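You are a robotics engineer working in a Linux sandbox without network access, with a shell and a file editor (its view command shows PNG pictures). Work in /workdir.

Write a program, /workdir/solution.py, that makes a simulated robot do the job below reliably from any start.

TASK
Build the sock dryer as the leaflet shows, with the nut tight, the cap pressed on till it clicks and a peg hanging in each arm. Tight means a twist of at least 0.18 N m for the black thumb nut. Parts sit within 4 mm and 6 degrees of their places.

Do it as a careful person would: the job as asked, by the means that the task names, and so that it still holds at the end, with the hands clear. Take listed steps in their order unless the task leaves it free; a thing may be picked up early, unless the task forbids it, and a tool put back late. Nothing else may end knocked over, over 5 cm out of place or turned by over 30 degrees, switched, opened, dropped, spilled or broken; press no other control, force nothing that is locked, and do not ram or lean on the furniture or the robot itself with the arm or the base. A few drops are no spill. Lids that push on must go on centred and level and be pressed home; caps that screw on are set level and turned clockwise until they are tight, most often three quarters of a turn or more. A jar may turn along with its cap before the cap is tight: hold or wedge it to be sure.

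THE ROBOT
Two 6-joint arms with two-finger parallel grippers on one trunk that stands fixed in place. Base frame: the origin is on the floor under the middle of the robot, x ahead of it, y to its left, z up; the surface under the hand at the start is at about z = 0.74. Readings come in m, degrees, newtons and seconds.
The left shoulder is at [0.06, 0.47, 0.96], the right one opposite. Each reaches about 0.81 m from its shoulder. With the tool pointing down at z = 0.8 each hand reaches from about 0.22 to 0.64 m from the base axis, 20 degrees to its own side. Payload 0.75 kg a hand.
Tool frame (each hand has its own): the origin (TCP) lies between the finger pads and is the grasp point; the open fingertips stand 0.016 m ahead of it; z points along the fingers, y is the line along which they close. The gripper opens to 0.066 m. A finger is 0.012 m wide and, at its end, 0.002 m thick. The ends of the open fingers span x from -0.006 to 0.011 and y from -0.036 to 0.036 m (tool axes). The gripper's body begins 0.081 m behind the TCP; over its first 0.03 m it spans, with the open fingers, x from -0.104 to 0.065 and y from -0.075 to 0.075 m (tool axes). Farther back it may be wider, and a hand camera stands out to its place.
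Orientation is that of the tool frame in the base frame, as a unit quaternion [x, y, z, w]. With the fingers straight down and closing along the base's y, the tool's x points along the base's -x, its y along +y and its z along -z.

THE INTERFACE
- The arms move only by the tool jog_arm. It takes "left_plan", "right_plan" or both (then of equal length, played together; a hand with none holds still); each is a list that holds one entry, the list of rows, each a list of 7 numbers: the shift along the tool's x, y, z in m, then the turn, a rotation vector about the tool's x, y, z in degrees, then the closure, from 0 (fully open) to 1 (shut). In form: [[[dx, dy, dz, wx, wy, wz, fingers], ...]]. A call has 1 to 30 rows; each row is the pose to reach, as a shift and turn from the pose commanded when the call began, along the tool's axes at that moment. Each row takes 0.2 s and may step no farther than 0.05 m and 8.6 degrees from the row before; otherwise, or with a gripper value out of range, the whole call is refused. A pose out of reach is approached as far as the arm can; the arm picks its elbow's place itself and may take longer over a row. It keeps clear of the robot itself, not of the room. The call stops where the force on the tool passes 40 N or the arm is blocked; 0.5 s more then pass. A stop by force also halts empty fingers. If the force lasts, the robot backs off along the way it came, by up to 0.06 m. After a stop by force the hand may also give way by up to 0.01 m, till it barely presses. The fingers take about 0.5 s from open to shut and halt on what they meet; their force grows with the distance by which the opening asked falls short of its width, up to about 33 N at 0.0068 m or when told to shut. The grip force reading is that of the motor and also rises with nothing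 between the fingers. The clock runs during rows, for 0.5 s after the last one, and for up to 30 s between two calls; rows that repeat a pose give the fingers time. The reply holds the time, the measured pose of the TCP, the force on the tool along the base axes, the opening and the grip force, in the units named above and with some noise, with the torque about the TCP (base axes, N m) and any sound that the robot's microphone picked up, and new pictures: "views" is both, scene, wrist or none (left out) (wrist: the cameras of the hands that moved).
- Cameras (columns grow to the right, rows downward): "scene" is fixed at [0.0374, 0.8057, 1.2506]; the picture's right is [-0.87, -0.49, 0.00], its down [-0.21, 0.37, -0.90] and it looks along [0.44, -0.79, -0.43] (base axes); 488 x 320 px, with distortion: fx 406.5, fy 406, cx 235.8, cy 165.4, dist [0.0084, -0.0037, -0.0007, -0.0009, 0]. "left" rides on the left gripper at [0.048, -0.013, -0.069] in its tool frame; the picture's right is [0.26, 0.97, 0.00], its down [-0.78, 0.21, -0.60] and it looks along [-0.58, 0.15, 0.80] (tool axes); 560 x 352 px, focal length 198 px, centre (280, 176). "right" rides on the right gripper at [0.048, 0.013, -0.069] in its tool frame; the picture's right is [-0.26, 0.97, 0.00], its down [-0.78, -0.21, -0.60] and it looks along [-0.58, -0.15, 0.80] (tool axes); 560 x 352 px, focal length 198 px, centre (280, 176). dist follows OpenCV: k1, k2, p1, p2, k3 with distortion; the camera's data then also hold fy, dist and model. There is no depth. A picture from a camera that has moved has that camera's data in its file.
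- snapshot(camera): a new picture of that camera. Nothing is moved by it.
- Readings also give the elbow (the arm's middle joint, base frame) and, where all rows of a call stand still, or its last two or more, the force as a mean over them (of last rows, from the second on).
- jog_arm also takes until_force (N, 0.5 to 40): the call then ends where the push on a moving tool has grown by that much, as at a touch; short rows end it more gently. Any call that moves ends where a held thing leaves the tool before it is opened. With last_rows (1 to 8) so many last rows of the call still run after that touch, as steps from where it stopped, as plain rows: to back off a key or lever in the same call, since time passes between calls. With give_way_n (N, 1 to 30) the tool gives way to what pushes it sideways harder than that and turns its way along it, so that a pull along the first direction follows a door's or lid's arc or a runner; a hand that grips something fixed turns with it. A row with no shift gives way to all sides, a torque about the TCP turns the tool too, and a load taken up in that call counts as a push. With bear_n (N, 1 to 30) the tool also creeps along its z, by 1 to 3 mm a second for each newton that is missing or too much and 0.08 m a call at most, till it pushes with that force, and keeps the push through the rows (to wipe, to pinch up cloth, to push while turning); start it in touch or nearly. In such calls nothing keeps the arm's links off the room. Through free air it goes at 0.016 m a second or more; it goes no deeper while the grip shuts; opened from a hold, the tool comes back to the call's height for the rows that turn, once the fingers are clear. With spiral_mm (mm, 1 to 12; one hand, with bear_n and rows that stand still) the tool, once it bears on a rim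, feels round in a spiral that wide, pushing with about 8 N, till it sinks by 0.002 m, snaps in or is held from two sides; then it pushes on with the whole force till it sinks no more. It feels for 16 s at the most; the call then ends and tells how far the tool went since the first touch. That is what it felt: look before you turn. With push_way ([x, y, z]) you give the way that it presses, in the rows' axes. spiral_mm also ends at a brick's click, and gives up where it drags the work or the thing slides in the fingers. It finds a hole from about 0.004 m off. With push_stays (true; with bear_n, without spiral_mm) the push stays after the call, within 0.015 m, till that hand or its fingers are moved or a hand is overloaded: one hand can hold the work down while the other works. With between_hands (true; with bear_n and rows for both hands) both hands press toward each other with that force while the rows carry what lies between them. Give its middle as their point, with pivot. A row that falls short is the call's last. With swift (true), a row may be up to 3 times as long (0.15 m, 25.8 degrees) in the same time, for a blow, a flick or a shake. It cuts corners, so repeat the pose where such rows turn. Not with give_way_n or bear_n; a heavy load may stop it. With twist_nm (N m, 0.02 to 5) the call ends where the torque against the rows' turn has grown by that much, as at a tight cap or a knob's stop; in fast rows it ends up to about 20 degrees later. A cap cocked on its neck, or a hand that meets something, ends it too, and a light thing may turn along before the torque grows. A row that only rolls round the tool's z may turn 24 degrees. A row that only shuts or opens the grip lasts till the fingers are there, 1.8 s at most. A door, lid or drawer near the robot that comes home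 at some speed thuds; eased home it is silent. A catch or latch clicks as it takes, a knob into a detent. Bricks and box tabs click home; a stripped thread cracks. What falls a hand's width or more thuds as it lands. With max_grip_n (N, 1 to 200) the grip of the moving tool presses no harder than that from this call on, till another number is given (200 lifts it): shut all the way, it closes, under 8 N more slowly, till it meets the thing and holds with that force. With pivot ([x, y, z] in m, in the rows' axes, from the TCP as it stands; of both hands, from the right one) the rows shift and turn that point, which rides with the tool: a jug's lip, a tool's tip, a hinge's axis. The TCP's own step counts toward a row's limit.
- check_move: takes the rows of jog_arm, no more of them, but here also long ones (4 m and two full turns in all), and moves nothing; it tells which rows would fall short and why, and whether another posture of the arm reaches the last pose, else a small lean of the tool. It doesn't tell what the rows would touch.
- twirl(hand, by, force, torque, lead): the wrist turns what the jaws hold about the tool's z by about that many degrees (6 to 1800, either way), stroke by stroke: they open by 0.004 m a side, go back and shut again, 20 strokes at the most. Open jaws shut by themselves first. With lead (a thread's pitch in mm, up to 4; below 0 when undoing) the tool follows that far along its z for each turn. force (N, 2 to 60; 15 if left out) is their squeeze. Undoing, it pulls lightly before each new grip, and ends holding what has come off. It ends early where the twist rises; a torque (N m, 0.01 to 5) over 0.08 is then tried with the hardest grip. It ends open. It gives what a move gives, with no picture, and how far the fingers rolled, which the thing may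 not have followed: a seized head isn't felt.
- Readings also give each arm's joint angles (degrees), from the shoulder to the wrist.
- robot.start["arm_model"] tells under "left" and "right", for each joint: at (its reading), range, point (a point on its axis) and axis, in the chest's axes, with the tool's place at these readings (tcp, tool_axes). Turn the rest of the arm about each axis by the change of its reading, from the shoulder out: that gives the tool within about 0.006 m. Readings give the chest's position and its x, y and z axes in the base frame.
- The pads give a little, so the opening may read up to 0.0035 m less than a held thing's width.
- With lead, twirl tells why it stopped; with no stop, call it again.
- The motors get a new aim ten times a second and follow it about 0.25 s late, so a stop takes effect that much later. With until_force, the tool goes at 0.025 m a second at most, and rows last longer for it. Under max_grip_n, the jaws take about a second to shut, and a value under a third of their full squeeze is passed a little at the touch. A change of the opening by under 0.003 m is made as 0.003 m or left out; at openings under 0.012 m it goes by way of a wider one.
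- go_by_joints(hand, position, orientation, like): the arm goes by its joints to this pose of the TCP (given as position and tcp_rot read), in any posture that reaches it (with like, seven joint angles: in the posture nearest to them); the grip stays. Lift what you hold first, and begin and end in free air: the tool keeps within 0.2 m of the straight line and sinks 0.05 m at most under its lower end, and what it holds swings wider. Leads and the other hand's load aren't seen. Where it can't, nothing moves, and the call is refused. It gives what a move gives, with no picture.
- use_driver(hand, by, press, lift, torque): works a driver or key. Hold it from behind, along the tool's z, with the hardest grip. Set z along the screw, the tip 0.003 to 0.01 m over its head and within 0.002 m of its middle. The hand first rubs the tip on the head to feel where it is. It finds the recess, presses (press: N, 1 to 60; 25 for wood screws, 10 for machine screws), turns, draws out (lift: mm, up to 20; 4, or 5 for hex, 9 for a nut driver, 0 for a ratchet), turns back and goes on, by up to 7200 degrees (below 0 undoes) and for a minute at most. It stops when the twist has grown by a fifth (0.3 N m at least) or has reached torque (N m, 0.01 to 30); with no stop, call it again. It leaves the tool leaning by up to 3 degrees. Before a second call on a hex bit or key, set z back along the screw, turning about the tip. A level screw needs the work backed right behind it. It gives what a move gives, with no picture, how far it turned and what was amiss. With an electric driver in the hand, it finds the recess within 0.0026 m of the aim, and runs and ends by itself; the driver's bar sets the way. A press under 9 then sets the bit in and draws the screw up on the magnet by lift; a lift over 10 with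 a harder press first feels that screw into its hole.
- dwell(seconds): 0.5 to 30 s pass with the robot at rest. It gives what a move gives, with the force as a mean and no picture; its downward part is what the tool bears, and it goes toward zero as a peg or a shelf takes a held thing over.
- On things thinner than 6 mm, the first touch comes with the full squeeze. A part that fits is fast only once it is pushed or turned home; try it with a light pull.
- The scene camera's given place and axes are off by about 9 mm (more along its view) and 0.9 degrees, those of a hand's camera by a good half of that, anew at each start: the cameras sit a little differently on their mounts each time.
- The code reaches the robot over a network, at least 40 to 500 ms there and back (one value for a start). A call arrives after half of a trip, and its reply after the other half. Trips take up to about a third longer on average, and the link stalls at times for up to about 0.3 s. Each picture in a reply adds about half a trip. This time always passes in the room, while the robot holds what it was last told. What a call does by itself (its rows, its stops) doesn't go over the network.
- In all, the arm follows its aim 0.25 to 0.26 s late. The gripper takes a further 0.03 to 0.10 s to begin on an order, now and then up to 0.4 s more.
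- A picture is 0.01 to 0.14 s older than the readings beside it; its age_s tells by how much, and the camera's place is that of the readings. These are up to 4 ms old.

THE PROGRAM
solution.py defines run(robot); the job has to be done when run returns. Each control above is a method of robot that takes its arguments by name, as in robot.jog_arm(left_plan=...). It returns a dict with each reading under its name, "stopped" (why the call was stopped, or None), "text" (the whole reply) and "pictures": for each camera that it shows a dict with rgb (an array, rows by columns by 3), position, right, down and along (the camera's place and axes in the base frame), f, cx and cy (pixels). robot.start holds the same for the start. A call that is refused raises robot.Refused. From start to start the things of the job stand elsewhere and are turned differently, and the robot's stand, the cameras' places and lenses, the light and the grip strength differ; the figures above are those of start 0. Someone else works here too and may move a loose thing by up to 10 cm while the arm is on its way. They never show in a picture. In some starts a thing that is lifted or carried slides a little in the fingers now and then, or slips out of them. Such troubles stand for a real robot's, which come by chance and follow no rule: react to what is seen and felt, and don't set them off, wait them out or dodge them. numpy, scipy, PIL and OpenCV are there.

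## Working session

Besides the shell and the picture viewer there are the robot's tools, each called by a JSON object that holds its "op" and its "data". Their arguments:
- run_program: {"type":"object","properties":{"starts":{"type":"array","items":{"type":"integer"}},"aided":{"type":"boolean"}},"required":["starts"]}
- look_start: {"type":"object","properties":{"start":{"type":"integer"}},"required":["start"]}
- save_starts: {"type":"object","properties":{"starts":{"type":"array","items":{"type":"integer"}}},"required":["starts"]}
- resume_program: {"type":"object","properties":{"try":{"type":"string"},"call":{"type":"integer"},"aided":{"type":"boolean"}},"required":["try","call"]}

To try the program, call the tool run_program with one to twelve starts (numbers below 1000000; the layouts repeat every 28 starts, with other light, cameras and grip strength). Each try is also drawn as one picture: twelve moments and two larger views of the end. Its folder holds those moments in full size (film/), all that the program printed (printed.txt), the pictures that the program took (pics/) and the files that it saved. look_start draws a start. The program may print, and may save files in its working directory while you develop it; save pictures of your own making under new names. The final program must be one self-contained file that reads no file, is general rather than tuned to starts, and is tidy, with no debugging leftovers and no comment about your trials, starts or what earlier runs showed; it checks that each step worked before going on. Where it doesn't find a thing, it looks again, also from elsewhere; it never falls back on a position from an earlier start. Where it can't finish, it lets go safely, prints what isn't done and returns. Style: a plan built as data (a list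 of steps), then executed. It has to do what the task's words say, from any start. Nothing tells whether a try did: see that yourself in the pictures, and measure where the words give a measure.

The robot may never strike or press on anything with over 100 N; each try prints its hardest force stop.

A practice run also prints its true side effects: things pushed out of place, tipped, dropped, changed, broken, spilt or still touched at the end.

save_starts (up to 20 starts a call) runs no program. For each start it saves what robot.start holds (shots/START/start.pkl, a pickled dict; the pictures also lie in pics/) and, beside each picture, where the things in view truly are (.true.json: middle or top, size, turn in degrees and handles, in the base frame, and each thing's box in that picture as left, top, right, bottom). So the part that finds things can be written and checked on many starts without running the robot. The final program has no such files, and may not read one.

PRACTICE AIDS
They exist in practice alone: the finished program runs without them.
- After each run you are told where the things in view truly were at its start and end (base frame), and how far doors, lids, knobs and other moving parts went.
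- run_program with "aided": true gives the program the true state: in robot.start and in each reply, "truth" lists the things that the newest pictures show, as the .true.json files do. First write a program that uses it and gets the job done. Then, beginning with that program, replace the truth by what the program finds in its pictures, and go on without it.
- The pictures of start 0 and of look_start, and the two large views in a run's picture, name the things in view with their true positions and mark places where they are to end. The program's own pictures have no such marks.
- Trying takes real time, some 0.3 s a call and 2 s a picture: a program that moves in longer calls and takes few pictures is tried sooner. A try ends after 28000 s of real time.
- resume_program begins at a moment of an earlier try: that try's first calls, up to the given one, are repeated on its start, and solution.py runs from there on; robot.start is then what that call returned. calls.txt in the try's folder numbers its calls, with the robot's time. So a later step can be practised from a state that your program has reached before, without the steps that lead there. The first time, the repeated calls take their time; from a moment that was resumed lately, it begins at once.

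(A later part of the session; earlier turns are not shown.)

```bash
cd /workdir; ls; wc -l src/*; cat src/i_build.py
```

```text
ba0.pkl
bm.py
ck.py
ck_h014.pkl
ck_n019.pkl
conv.py
cr.py
dev.py
e.py
e1.py
e10.py
e11.py
e2.py
e20.py
e21.py
e22.py
e23.py
e24.py
e25.py
e26.py
e27.py
e3.py
e4.py
e5.py
e6.py
e7.py
e8.py
e9.py
ed1.py
ev
ev.py
ev0a.txt
ev0b.txt
ev2.py
ev3.py
ev3s.py
evr.sh
evs.py
evt.py
ex6.py
ex7.py
ex_lib.py
g0000.pkl
geo0.py
kin0.py
lg.py
lib1.py
mk.py
model0.py
mont.py
o1.txt
o2.txt
off.py
old
pics
pv.py
replay.py
runs
s1.py
s2.py
s3.py
s4.py
s5.py
s6.py
s7.py
s8.py
s9.py
sh.py
shim.py
shots
solution.py
src
st.py
start0
t10.py
t100.py
t11.py
t12.py
t13.py
t14.py
t15.py
t16.py
t17.py
t18.py
t19.py
t20.py
t21.py
t22.py
t23.py
t24.py
t25.py
t26.py
t27.py
t28.py
t29.py
t30.py
t31.py
t32.py
t33.py
t34.py
t35.py
t36.py
t37.py
t38.py
t39.py
t40.py
t41.py
t42.py
t43.py
t44.py
t45.py
t46.py
t47.py
t48.py
t49.py
t50.py
t51.py
t52.py
t53.py
t54.py
t55.py
t56.py
t57.py
t58.py
t59.py
t60.py
t61.py
t62.py
t63.py
t64.py
t65.py
t66.py
t67.py
t68.py
t69.py
t70.py
t71.py
t72.py
t73.py
t74.py
t75.py
t76.py
t77.py
t78.py
t79.py
t8.py
t80.py
t81.py
t82.py
t83.py
t84.py
t85.py
t86.py
t87.py
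t88.py
t89.py
t9.py
t90.py
t91.py
t92.py
t93.py
t94.py
t95.py
t96.py
t97.py
t98.py
t99.py
tab.py
v
vf.py
vw.py
   135 src/a_math.py
   155 src/b_shapes.py
    84 src/c_models.py
   239 src/d_arm.py
   244 src/e_vision.py
   186 src/f_search.py
   403 src/g_plan.py
   255 src/h_work.py
   391 src/i_build.py
    64 src/j_plan.py
  2156 total


# ---------------------------------------------------------------- handling parts

HOVER = 0.015
SLIPPING = [1, 0.3, 0.6, 0.3, 1, 0.3]
# The board may be drawn nearer for a part or a seat that is out of reach; it then swings about a point towards its other end.
BOARD_DRAW, BOARD_PIVOT, FAR_SEAT = 0.065, np.array([0, 0.25, 0]), 0.7
TIGHT, NUT_SEAT, NUT_GRIP = 0.24, 0.9495, 0.0035


def nose(kind):
    """The point of a part that enters first."""
    return np.array([TENON * (kind == 'arm'), 0, SHAPES[kind].corners[:, 2].min()])


def offset(part, goal):
    """Where a part's nose is from that of a goal pose, and by how much the part leans."""
    return (part.T - goal.T)[:3] @ [*nose(part.kind), 1], np.arccos(min(abs(part.T[:3, 2] @ goal.T[:3, 2]), 1))


def tool_over(arm, goal, height):
    """The tool pose that holds the part at a height over its goal."""
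    return at(z=height) @ goal.T @ inv(arm.held.local)


class Builder(Workplace):
    """Picks parts up, passes them on and puts them in their seats."""

    def lose(self, part, reason):
        self.loose = [thing for thing in self.loose if thing is not part]
        self.placed = {name: thing for name, thing in self.placed.items() if thing is not part}
        self.vanished = part.ride(None)
        raise Setback(f'the {part.kind} {reason}')

    def close_in(self, arm, part, aim, grasp, width, gap):
        """Moves in on a part and grips it. Tells whether it is held."""
        arm.way_out = arm.T
        arm.fingers(gap)
        arm.settle(backed(aim, 0.025), 0.002, 2)
        arm.settle(aim, 0.0012, 4)
        if norm(arm.place - aim[:3, 3]) > 0.0025 + 0.0005 * self.setbacks:
            raise Setback(f'something holds the {arm.side} hand off the {part.kind}')
        return arm.take(part, aim, grasp, width)

    def pick(self, part, arm, q, aim, grasp, width, gap):
        self.park(arm.other)
        self.travel_near(arm, q, backed(arm.tool(q)))
        self.open_up(arm)
        expected = part.T
        self.sight(self.snap(arm), part, resting_play(part))
        if part.rating < 0.52:
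            self.lose(part, 'is not where it was')
        if not near(expected, part.T, 0.012, 12):
            return
        if not self.close_in(arm, part, part.T @ aim, grasp, width, gap):
            self.lose(part, 'is not between the fingers')
        self.loose.remove(part)
        arm.way_out = at(z=PICK_LIFT) @ arm.T
        arm.glide(arm.way_out)

    def inspect(self, holder, earlier=()):
        """Measures how the part sits in the hand, with both cameras and any earlier pictures. Tells whether it was seen well."""
        part, play = holder.held, gripped_play(holder)
        self.sight([*self.snap(holder, holder.other), *earlier], part, play, strays(play * SLIPPING, TWINS.get(part.kind, ())))
        return part.rating > 0.58

    def side_view(self, holder, spot, across=(), obstacles=()):
        """A picture by the other hand along the line between the holder's pads, which shows best how the part has slid; or none."""
        x, y, z = holder.T[:3, :3].T
        with suppress(Blocked):
            if self.view(holder.other, spot, 0.12, 25 + 35 * abs(y[2]), [x, z, *across], obstacles):
                return self.snap(holder.other)
        return []

    def watch(self, holder, spot, sweep, vary=False):
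        """Inspects the held part from two sides; the other hand stays where it sees a spot, clear of a sweep."""
        whim = [unit(RANDOM.normal(size=3))] if vary else []
        earlier = self.side_view(holder, spot, whim, sweep)
        self.view(holder.other, spot, 0.11, 25, [unit(picture.place - spot) for picture in earlier] + whim, sweep)
        return self.inspect(holder, earlier)

    def hand_over(self, giver, grasp, width):
        taker, part = giver.other, giver.held
        offer, take = meeting(self.space(), giver, grasp, width) or (None, None)
        self.park(taker)
        self.travel(giver, offer)
        expected, earlier = part.local, self.side_view(giver, part.place)
        self.travel_near(taker, take, taker.tool(take) @ at(z=-0.05))
        self.open_up(taker)
        if not self.inspect(giver, earlier):
            self.set_down(giver)
        if not near(expected, part.local, 0.006, 10):
            return
        if not self.close_in(taker, part, part.T @ grasp, grasp, width, opening(width)):
            raise Setback(f'the {taker.side} hand missed the {part.kind}')
        giver.held, taker.way_out, giver.way_out = None, None, giver.T @ at(z=-0.05)
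        giver.fingers(opening(giver.grip))
        giver.glide(giver.way_out)
        self.open_up(giver)
        self.inspect(taker)

    def set_down(self, arm):
        """Lays the held part on the board, to be found and picked up afresh."""
        self.park(arm.other)
        q = spare_place(self.space(arm), arm)
        self.travel(arm, None if q is None else arm.line(q, [at(z=0.05) @ arm.tool(q)])[-1])
        arm.way_out = arm.T
        arm.follow(arm.line(arm.q, [arm.tool(q)]))
        self.lose(arm.release(opening(arm.grip)), 'needs a new grip')

    def reach_for(self, thing, arm, q, width):
        """Takes a hand to a posture at board or stand, after a look from near by. Gives the tool pose aimed at."""
        if q is None:
            raise Setback(f'the {arm.side} hand cannot hold the {thing.kind}')
        self.travel_near(arm, q, backed(arm.tool(q)))
        self.open_up(arm)
        hold = inv(thing.T) @ arm.tool(q)
        self.sight(self.snap(arm))
        arm.way_out = arm.T
        arm.fingers(width)
        arm.settle(thing.T @ hold, 0.0015)
        return thing.T @ hold

    def slide_board(self, distance):
        """Slides the board by its rack, till the rack is so much nearer to the right shoulder than at first. Tells whether it had to move."""
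        arm, first = self.arms[1], (self.first_layout @ RACK[0])[:3, 3]
        goal = first + distance * unit((arm.shoulder[:3, 3] - first) * [1, 1, 0])
        for slides in range(4):
            way = goal - (self.layout @ RACK[0])[:3, 3]
            if norm(way) < 0.018:
                return slides > 0
            self.park(arm.other)
            self.reach_for(self.board, arm, rack_hold(self.space(arm), arm, way), 0.06)
            arm.fingers(0, GRIP_FORCE)
            before = arm.T
            with suppress(Setback):
                for tool in blend(before, at(*way) @ before, 4):
                    arm.glide(tool, step=0.004)
            arm.follow([arm.q])
            x, y, _ = (arm.place - before[:3, 3]) @ self.layout[:3, :3]
            self.board.local = self.layout @ at(y=y) @ about(BOARD_PIVOT, turn(2, x / norm((self.layout @ at(*BOARD_PIVOT))[:2, 3] - arm.place[:2])))
            arm.way_out = backed(arm.T)
            self.recover()
            pictures = self.tour(ENDS)
            self.board.local = self.board.home = find_board(pictures, self.layout, 0.025, 4)
            pin(self.board, pictures, self.things(), 4 * BOARD_PLAY, strays(2 * BOARD_PLAY))
            self.sight(pictures)
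        raise Setback('the board does not slide')

    def fetch(self, step, seat):
        """Gets a part into a hand that can put it in its seat. Gives that arm, its posture there and the part's pose."""
        for _ in range(8):
            chooser = Chooser(self.space(), self.arms, step.kind, seat.T, step.depth + HOVER)
            arm = next((arm for arm in self.arms if arm.held), None)
            if not arm:
                far = min(norm((seat.place - arm.shoulder[:3, 3])[:2]) for arm in self.arms) > FAR_SEAT
                hard = self.setbacks > 4 or min(map(chooser.least_end, self.arms)) == np.inf
                if far and hard and self.slide_board(BOARD_DRAW + 0.002 * self.setbacks):
                    continue
                parts = [part for part in self.loose if part.kind == step.kind]
                for part in parts if step.kind in ('nut', 'cap') else ():
                    self.put_to_rest(part)
                pick = chooser.from_table(self.space(), parts) or chooser.from_table(self.space(), parts, daring=True) \
                    or chooser.from_table(self.space(brushed=set(self.things()) - set(parts)), parts, daring=True)
                if not pick:
                    self.loose = [part for part in self.loose if part.kind != step.kind]
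                    places = [(inv(self.layout) @ part.T)[:2, 3] for part in parts]
                    if self.setbacks and any(over_board(x, y) > 0 and x > 0.05 and y < 0.1 for x, y in places):
                        self.slide_board(BOARD_DRAW)
                    raise Setback(f'no {step.kind} can be taken')
                self.pick(*pick)
            elif not (move := chooser.from_hand(arm)):
                self.set_down(arm)
            elif move[0]:
                self.hand_over(arm, *move[1])
            else:
                return arm, *move[1]
        raise Setback(f'the {step.kind} does not come to hand')

    def line_up(self, arm, goal, depth, watch):
        """Holds the part just over the mouth of its seat, with the other hand watching."""
        expected, misses, afresh = arm.held.local, 0, True
        for _ in range(6):
            afresh = not (watch(misses > 0) if afresh else self.inspect(arm)) or goal.base.kind == 'arm' and goal.base.rating < 0.5
            misses += afresh
            if misses == 3:
                arm.glide(arm.way_out)
                self.set_down(arm)
            if not afresh:
                if not near(expected, arm.held.local, 0.006, 8):
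                    raise Setback(f'the {arm.held.kind} has shifted in the hand')
                shift, lean = offset(arm.held, goal)
                arm.settle(tool_over(arm, goal, depth + 0.004), 0.0006, 4)
                if norm((shift - [0, 0, depth + 0.004]) * [1, 1, 0.5]) < 0.002 and lean < 3 * DEG:
                    break

    def rub(self, arm, goal, aside, deeper):
        """Sweeps the part's nose over the mouth under a light push, the way that the arm is soft, on lines to either side."""
        middle = tool_over(arm, goal, offset(arm.held, goal)[0][2] - deeper)
        outward = unit((goal.place - arm.shoulder[:3, 3]) * [1, 1, 0])
        point = (middle @ arm.held.local @ [*nose(arm.held.kind), 1])[:3]
        arm.glide(*[at(*out * aside * outward + across * 0.006 * np.cross(outward, [0, 0, 1])) @ about(point, turn(2, 40 * aside * out * across)) @ middle
                    for out, across in ((1, 0), (1, 1), (1, -1), (-1, -1), (-1, 1), (-1, 0))], step=0.003)

    def lower(self, arm, goal, depth, stop):
        """Lowers the part to a height over its goal; where it catches, feels round for the way in. Tells whether it got there."""
        part, stalls, height = arm.held, 0, offset(arm.held, goal)[0][2]
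        while height > stop + (0.003 if stalls else 0.001) and stalls < 5:
            if stalls > 1:
                entered = part.kind != 'peg' and height < depth - 0.005
                self.rub(arm, goal, 0.0008 * stalls - 0.0012, 0.005 + 0.004 * (stalls - 1) * entered)
            else:
                guided = goal.place[2] + height + nose(part.kind)[2] < HEXAGON_TOP - 0.008 and depth - height > 0.008
                arm.glide(tool_over(arm, goal, max(height - (0.015 if guided else 0.007 if stalls else 0.005), stop - 0.003)), step=0.004)
            shift, _ = offset(part, goal)
            sank, height = shift[2] < height - 0.001, shift[2]
            if stalls > 1 and sank:
                part.local = inv(arm.T) @ at(*-shift[:2]) @ part.T
            elif stalls < 2 and height > depth - 0.003:
                arm.amend(arm.line(arm.q, [at(*-shift[:2]) @ arm.T])[-1])
            stalls = 0 if sank else stalls + 1
        arm.follow([arm.q])
        return stalls < 5

    def straighten(self, arm, spoke):
        """Draws an arm of the dryer that has been pushed aside back in line, by the peg that is held in it."""
        aim = arm.T
        for _ in range(3):
            swivel = six(inv(spoke.home) @ spoke.local)[5]
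            if abs(swivel) > 2 * DEG and spoke.rating > 0.6:
                aim = at(*-np.clip((RING - TENON) * swivel, -0.008, 0.008) * spoke.T[:3, 1]) @ aim
                arm.glide(aim, step=0.003)
                self.inspect(arm)
        arm.follow([arm.q])

    def relax(self, arm):
        arm.push([arm.T], PAD, [np.zeros(3)])

    def press(self, arm):
        """Pushes the held part down, harder and harder, till it clicks."""
        tool, point = arm.T, carry(arm.held.local, nose(arm.held.kind)[None])[0]
        for force in (7, 10, 13, 16, 19, 22):
            if arm.heard_click() or not arm.push([tool] * 3, point, [(0, 0, -force)] * 3):
                break
        self.relax(arm)
        if not arm.heard_click():
            raise Setback(f'the {arm.held.kind} does not click')

    def accept(self, step, part, goal):
        """Counts a part as placed if it was seen in its seat, and heard to click where it has to."""
        shift, lean = (part.T - goal.T) @ SLACK[part.kind][0][:, 3], offset(part, goal)[1]
        if self.arms[0].heard_click() if step.snap else part.rating > 0.5 and norm(shift) < 0.0035 and lean < 10 * DEG:
            part.ride(goal.base)
            part.home = goal.local
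            if step.kind != 'peg':
                part.local = part.home = step.seat
            self.placed[step.name] = part
        return step.name in self.placed

    def look_at_seat(self, step, seat):
        """Looks for a part that has left the hand in its seat, or caught above it."""
        pictures = []
        for arm in self.arms:
            self.park(arm.other)
            if self.view(arm, seat.place + [0, 0, step.depth / 2], 0.14 + step.depth / 3, 40):
                pictures += self.snap(arm)
        heights, yaws = grid(np.arange(0, step.depth + 0.004, 0.005), [0, 45, 90, 135] if step.kind == 'peg' else [0])
        part = Thing(step.kind, seat.local, seat.base)
        self.sight(pictures, part, 2 * seated_play(part), at(z=heights) @ turn(2, yaws * DEG))
        if not self.accept(step, part, seat) and part.rating > 0.7:
            self.loose.append(part.ride(self.board))

    def install(self, step):
        """Puts a part in its seat."""
        seat = Body(step.seat, self.placed.get(step.base, self.stand))
        if self.vanished and norm((self.vanished.place - seat.place)[:2]) < 0.04:
            self.look_at_seat(step, seat)
        if self.missing(step.kind) and not any(arm.held for arm in self.arms):
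            self.look_for(step.kind)
        self.vanished = None
        if step.name in self.placed:
            return
        arm, q, goal = self.fetch(step, seat)
        stop = goal[2, 3] - seat.place[2]
        goal = Body(at(z=-stop) @ goal).ride(seat.base)
        self.park(arm.other)
        self.travel_near(arm, q, tool_over(arm, goal, step.depth + HOVER))
        arm.way_out, arm.sounds, arm.other.sounds = arm.T, '', ''
        sweep = [arm.points(p, OPEN) for p in arm.line(q, [backed(arm.tool(q)), arm.tool(q), at(z=step.depth) @ arm.tool(q)], 0.04)]
        mouth = (at(z=step.depth + 0.004) @ goal.T @ [*nose(step.kind), 1])[:3]
        for _ in range(3):
            self.line_up(arm, goal, step.depth, partial(self.watch, arm, mouth, sweep))
            down = self.lower(arm, goal, step.depth, stop + step.snap)
            if step.snap and arm.heard_click():
                break
            if down and (self.inspect(arm) or self.watch(arm, arm.held.place, sweep) or arm.held.rating > 0.5):
                shift, _ = offset(arm.held, goal)
                if shift[2] < stop + step.snap + 0.004 and norm(shift[:2]) < 0.008:
                    break
            arm.glide(at(z=step.depth + 0.005 - offset(arm.held, goal)[0][2]) @ arm.T)
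        else:
            raise Setback(f'the {step.kind} does not go in')
        if step.snap:
            self.press(arm)
        if goal.base.kind == 'arm':
            self.straighten(arm, goal.base)
        arm.way_out = backed(arm.T)
        part = arm.release(opening(arm.grip, RELEASE_ROOM))
        arm.glide(arm.way_out)
        self.open_up(arm)
        part.base, part.local = goal.base, goal.local
        self.sight(self.snap(arm, arm.other), part, 2 * seated_play(part))
        if not self.accept(step, part, goal):
            self.lose(part, 'is not seen in its seat')

    def brace(self, arm, q):
        """Holds the stand down with the shut fingers."""
        tool = self.reach_for(self.stand, arm, q, 0.001)
        for sink in (0.004, 0.008):
            arm.glide(at(z=-sink) @ tool)
        arm.push([arm.T] * 3, PAD + [0, 0, 0.005], [(0, 0, -16)] * 3)

    def wind(self, arm, nut, path, twists):
        """Turns the gripped nut along a swing, in smaller steps once it resists, and notes the twists. Tells whether it is tight."""
        done, rise = 0, 0
        while done < len(path) - 1:
            last = min(done + (1 if rise > 0.08 else 5), len(path) - 1)
            arm.go(path[last:done:-3][::-1])
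            twists.append(arm.twist(nut.place))
            done, idle = last, np.clip(np.median(twists), 0.03, 0.12)
            rise = twists[-1] - idle
            if rise > TIGHT or len(twists) > 12 and min(twists[-12:]) - idle > TIGHT - 0.04:
                arm.call('dwell', seconds=0.5)
                if arm.twist(nut.place) > TIGHT - 0.01:
                    return True
        return False

    def tighten(self, step):
        """Turns the nut down in swings of the hand, while the other hand holds the stand."""
        nut, choices = self.placed[step.base], []
        for part in self.placed.values():
            part.local = part.local if part.kind in ('arm', 'nut') else part.home
        space = self.space(brushed=self.placed.values() if self.setbacks > 1 else ()).without(nut)
        for arm in self.arms:
            cost, swing = swings(space, arm, (*nut.place[:2], NUT_SEAT + NUT_GRIP))
            if swing:
                other_cost, q = bracing(space.plus(*[arm.points(q, OPEN) for q in swing[0][::2]]), arm.other, self.stand.T)
                choices.append((cost + other_cost, arm, swing, q))
        if not choices:
            raise Setback('no hand can swing round the nut')
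        cost, arm, (path, headings, tilt, roll), q = min(choices, key=lambda choice: choice[0])
        self.park(arm)
        self.brace(arm.other, q)
        self.travel_near(arm, path[0], backed(arm.tool(path[0])))
        arm.way_out, twists = arm.T, []
        for stroke in range(int(10 * 360 / np.ptp(headings))):
            if stroke % 2 == 0:
                self.open_up(arm)
                self.sight(self.snap(arm), nut, spread(nut, at(*nut.place), (0.3, 0.3, 1.5), (0.5, 0.5, 1)))
                arm.fingers(0.044)
            path = arm.trace(tool_at(at(*nut.place) @ at(z=NUT_GRIP), np.arange(headings[0], headings[-1] - 1, -2.5), tilt, roll), path[0])
            if path is None:
                raise Setback('the hand cannot swing round the nut')
            arm.go(path[:np.argmin(norm(path - arm.q)) + 1:3][::-1])
            arm.fingers(0.02)
            tight = self.wind(arm, nut, path, twists)
            self.relax(arm)
            arm.fingers(0.044)
            if tight:
                break
        arm.way_out = backed(arm.T)
        self.recover()
        if not tight:
            raise Setback('the nut does not get tight')
        if nut.place[2] > NUT_SEAT + 0.0035 and self.setbacks < 6:
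            raise Setback('the nut binds before it is down')
        nut.local = nut.home = at(z=NUT_SEAT)

    def recover(self):
        """Gets both hands out of any tight place, the empty ones first."""
        for arm in sorted(self.arms, key=lambda arm: bool(arm.held)):
            self.vanished, arm.lost = arm.lost or self.vanished, None
            way_out, arm.way_out = arm.way_out, None
            if not arm.held and arm.closure == 1:
                arm.fingers(arm.width + 0.012)
            if arm.held:
                arm.held.base = arm
            if way_out is not None:
                arm.glide(way_out)
                self.open_up(arm)
```

```bash
cd /workdir; cat src/j_plan.py; tail -80 src/g_plan.py; cat t90.py t100.py
```

```text
# ---------------------------------------------------------------- the job

# A seat is a pose on the part that an earlier step (base) has placed, or on the stand. The part slides into it by a depth,
# and the last bit (snap) only under a firm push.
Step = namedtuple('Step', 'name action kind base seat depth snap', defaults=(None, None, None, 0, 0))
ARM_ANGLES = (30, 330, 90, 270, 150, 210)


def on_mast(name, kind, height, yaw=0, snap=0):
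    return Step(name, Builder.install, kind, None, at(z=height) @ turn(2, yaw * DEG), MAST_TOP - height - nose(kind)[2], snap)


PLAN = [
    Step('find the parts', lambda builder, step: builder.survey()),
    on_mast('dish', 'dish', 0.790),
    on_mast('lower sleeve', 'sleeve', 0.832),
    on_mast('upper sleeve', 'sleeve', 0.874),
    on_mast('hub', 'hub', 0.9067, yaw=30),
    *[Step(f'arm {k + 1}', Builder.install, 'arm', 'hub', turn(2, (angle - 30) * DEG) @ at(SOCKET - TENON, 0, 0.0086), 0.0176)
      for k, angle in enumerate(ARM_ANGLES)],
    on_mast('disc', 'disc', 0.9362),
    on_mast('nut', 'nut', 0.957),
    Step('tighten the nut', Builder.tighten, 'nut', 'nut'),
    on_mast('cap', 'cap', 0.9725, snap=0.0015),
    *[Step(f'peg {k + 1}', Builder.install, 'peg', f'arm {k + 1}', at(RING, 0, -0.002), 0.048) for k in range(6)],
    Step('leave the board in its place', lambda builder, step: builder.slide_board(0)),
]


def attempt(builder, step, tries=20):
    """Carries out a step, beginning again after each setback. Tells whether it was done."""
    for setbacks in range(tries):
        builder.setbacks = setbacks
        for arm in builder.arms:
            arm.whim = RANDOM.normal(size=(2, 6)) * [[np.pi], [0.12 * min(setbacks, 4)]]
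        try:
            builder.recover()
            step.action(builder, step)
            return True
        except Exception as setback:
            print(f'{step.name}: {setback}')
    return False


def clear_hands(builder, step):
    for arm in builder.arms:
        if arm.held:
            builder.set_down(arm)
    for arm in builder.arms:
        builder.park(arm)


def run(robot):
    builder = Builder(robot)
    for index, step in enumerate(PLAN):
        if not attempt(builder, step):
            print('Not done:', ', '.join(step.name for step in PLAN[index:]))
            break
    else:
        print('The sock dryer is built.')
    if not attempt(builder, Step('clear the hands', clear_hands)):
        print('Not done: clear the hands')


def spare_place(space, arm):
    """A posture at which the hand holds its part just over a free bit of the board, upright and in both hands' reach if it can; or None."""
    count = 8000
    x, y, heading, tilt, roll = RANDOM.uniform([-0.15, -0.38, 0, 0, 0], [0.08, 0.38, 360, 55, 360], (count, 5)).T
    tools = tool_at(space.layout @ at(x, y), heading, tilt, roll)
    load = carry(arm.held.local, arm.held.shape.corners)
    tips = FINGER.corners + [0, opening(arm.grip) / 2, 0]
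    lowest = [(tools[:, 2, :3] @ points.T).min(1) for points in (load, tips, tips * [1, -1, 1], PALM.corners)]
    tools[:, 2, 3] = BOARD + 0.005 - np.min(lowest, 0)
    q, costs = ease(arm, tools)
    costs += 100 * (lowest[0] - np.min(lowest, 0)) - 3 * (tools @ arm.held.local)[:, 2, 2]
    costs += 15 * np.maximum(norm(tools[:, :2, 3] - arm.other.shoulder[:2, 3]) - 0.55, 0)

    def price(i):
        room = norm(space.points[:, :2] - (tools[i] @ arm.held.local)[:2, 3]).min() - norm(arm.held.shape.corners).max()
        if room < 0.02:
            return np.inf, None
        return costs[i] + ramp(room, 0.06, 0.02) + space.stroke(arm, q[i], [at(z=0.05) @ tools[i]], opening(arm.grip)), q[i]
    return cheapest(costs, price)[1]


def viewpoint(space, arm, spot, blinds, distance, elevation, across=()):
    """A posture from which the arm's camera sees a spot well, and what the other hand holds, looking across some directions; or None."""
    count, load = 6000, [arm.other.held] * bool(arm.other.held)
    heading, rise = RANDOM.uniform(0, 2 * np.pi, count), elevation * DEG + RANDOM.normal(size=count) * 15 * DEG
    away = distance * RANDOM.uniform(0.95, 1.6, count) ** 2
    aim = turn(2, RANDOM.uniform(0, 2 * np.pi, count)) @ turn(1, RANDOM.uniform(-25, 25, count) * DEG) @ turn(0, RANDOM.uniform(-29, -20, count) * DEG)
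    cameras = at(*spot) @ turn(2, heading) @ turn(1, -rise - np.pi / 2) @ at(z=-away) @ aim
    q, cost = ease(arm, cameras @ inv(arm.mount))
    cost = 0.5 * cost + 1.5 * away / distance + abs(rise - elevation * DEG) * 1.5 + 0.1 * abs(q - arm.q).sum(1) + 0.5 * cameras[:, 2, 2]
    sight = unit(spot - cameras[:, :3, 3])
    cost += 2 * sum((sight @ way) ** 2 for way in across)
    for part in load:
        x, y, z = np.moveaxis(carry(inv(cameras) @ part.T, part.shape.corners[::3]), -1, 0)
        behind = carry(space.to_board, spot + sight * np.minimum((spot[2] - TABLE) / np.maximum(-sight[:, 2:], 1e-3), 0.5))
        cost += 3 * ((abs(x) > 1.3 * z) | (y < -0.85 * z) | (y > 0.1 * z)).mean(1) + 0.7 * ((behind[:, 0] > leaflet_edge(behind[:, 1])) & (behind[:, 1] < 0))

    def price(i):
        if arm.tool(q[i])[0, 3] < 0.2 or space.gap(arm, q[i], OPEN) < 0.02:
            return np.inf, None
        sights = [(spot + ring(0.008, 0.002, 8), blinds + load)] + [(carry(part.T, part.shape.corners), blinds) for part in load]
        return cost[i] + 4 * sum(hidden(points, cameras[i, :3, 3], things, 0).mean() for points, things in sights), q[i]
    return cheapest(cost, price, 1500)[1]


def swings(space, arm, nut):
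    """Cost and choice (headings, tilt, roll) of a clockwise swing of the hand round the nut."""
    start, span, tilt, roll = grid(np.arange(0, 360, 10), [110, 90, 70, 50, 30], np.arange(20, 91, 10), [0, 180])
    headings = start[:, None] - span[:, None] * np.linspace(0, 1, 9)
    tools = tool_at(at(*nut), headings, tilt[:, None], roll[:, None])
    q, costs = ease(arm, tools)
    costs = costs.max(1) + 150 / span + tilt / 50

    def price(i):
        path = arm.trace(tools[i], q[i, 0])
        if path is None or space.gap(arm, path, 0.046) < 0.002:
            return np.inf, None
        return costs[i] + space.stroke(arm, q[i, 0], [backed(tools[i, 0])], 0.046), (path, headings[i], tilt[i], roll[i])
    return cheapest(costs, price)


def bracing(space, arm, stand):
    """Cost and posture for pressing the shut fingers on the rim of the stand's base."""
    side, heading, tilt, roll = grid(np.arange(0, 360, 15), np.arange(0, 360, 15), np.arange(20, 66, 5), [0, 180])
    tools = tool_at(stand @ turn(2, side * DEG) @ at(0.061, 0, BASE_TOP + 0.014), heading - side, tilt, roll)
    tools[:, :3, 3] -= 0.005 * tools[:, :3, 2]
    q, costs = ease(arm, tools)
    costs += tilt / 40
    return cheapest(costs, lambda i: (costs[i] + space.stroke(arm, q[i], [backed(tools[i])], 0.004), q[i]))


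def rack_hold(space, arm, way):
    """A posture for gripping the top of the rack between two pegs and taking it a way, near the middle of the board if it can; or None."""
    y, tilt, roll = grid((RACK[1:, 1, 3] + RACK[:-1, 1, 3]) / 2, np.arange(0, 41, 5), [0, 180])
    tools = tool_at(space.layout @ at(RACK[0, 0, 3], y, 0.802), 90, tilt, roll)
    q, costs = ease(arm, tools)
    costs += tilt / 40 - 10 * y + np.minimum(ease(arm, at(*way) @ tools)[1], 8)
    return cheapest(costs, lambda i: (costs[i] + space.stroke(arm, q[i], [backed(tools[i])], 0.06), q[i]))[1]
from t64 import *
G['say']=lambda *a:None
b=load('runs/034_start41/ck_20.pkl')
arm=b.arms[1]; arm.whim=np.zeros((2,6))
print(fmt(b.layout),fmt(b.first_layout))
q=rack_hold(b.space(),arm); print(np.round(q/DEG), fmt(inv(b.layout)@arm.tool(q)))
way=(b.first_layout@RACK[0])[:3,3]-(b.layout@RACK[0])[:3,3]; print(way)
for f in (.25,.5,.75,1):
    try: print(f,np.round(arm.line(q,[at(*way*f)@arm.tool(q)],.004)[-1]/DEG))
    except Setback as e: print(f,e)
from t64 import *
G['say']=lambda *a:None
b=world(.585,.02,16); b.stand.local=turn(2,15*DEG); step=PLAN[16]
def fake(d):
    print('slide',d); b.board.local=at(.551,.004)@turn(2,-4*DEG); return True
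b.slide_board=fake
def pick(*a): print('pick',a[1].side,a[-2]); raise KeyError
b.pick=pick
with suppress(KeyError): b.fetch(step,Body(step.seat,b.placed[step.base]))
b=world(.485,-.08,16); b.pick=pick; b.loose=[Thing('peg',b.layout@at(-.1,.15,.758)@turn(2,.3)@turn(0,81*DEG))]
with suppress(KeyError): b.fetch(step,Body(step.seat,b.placed[step.base]))
```

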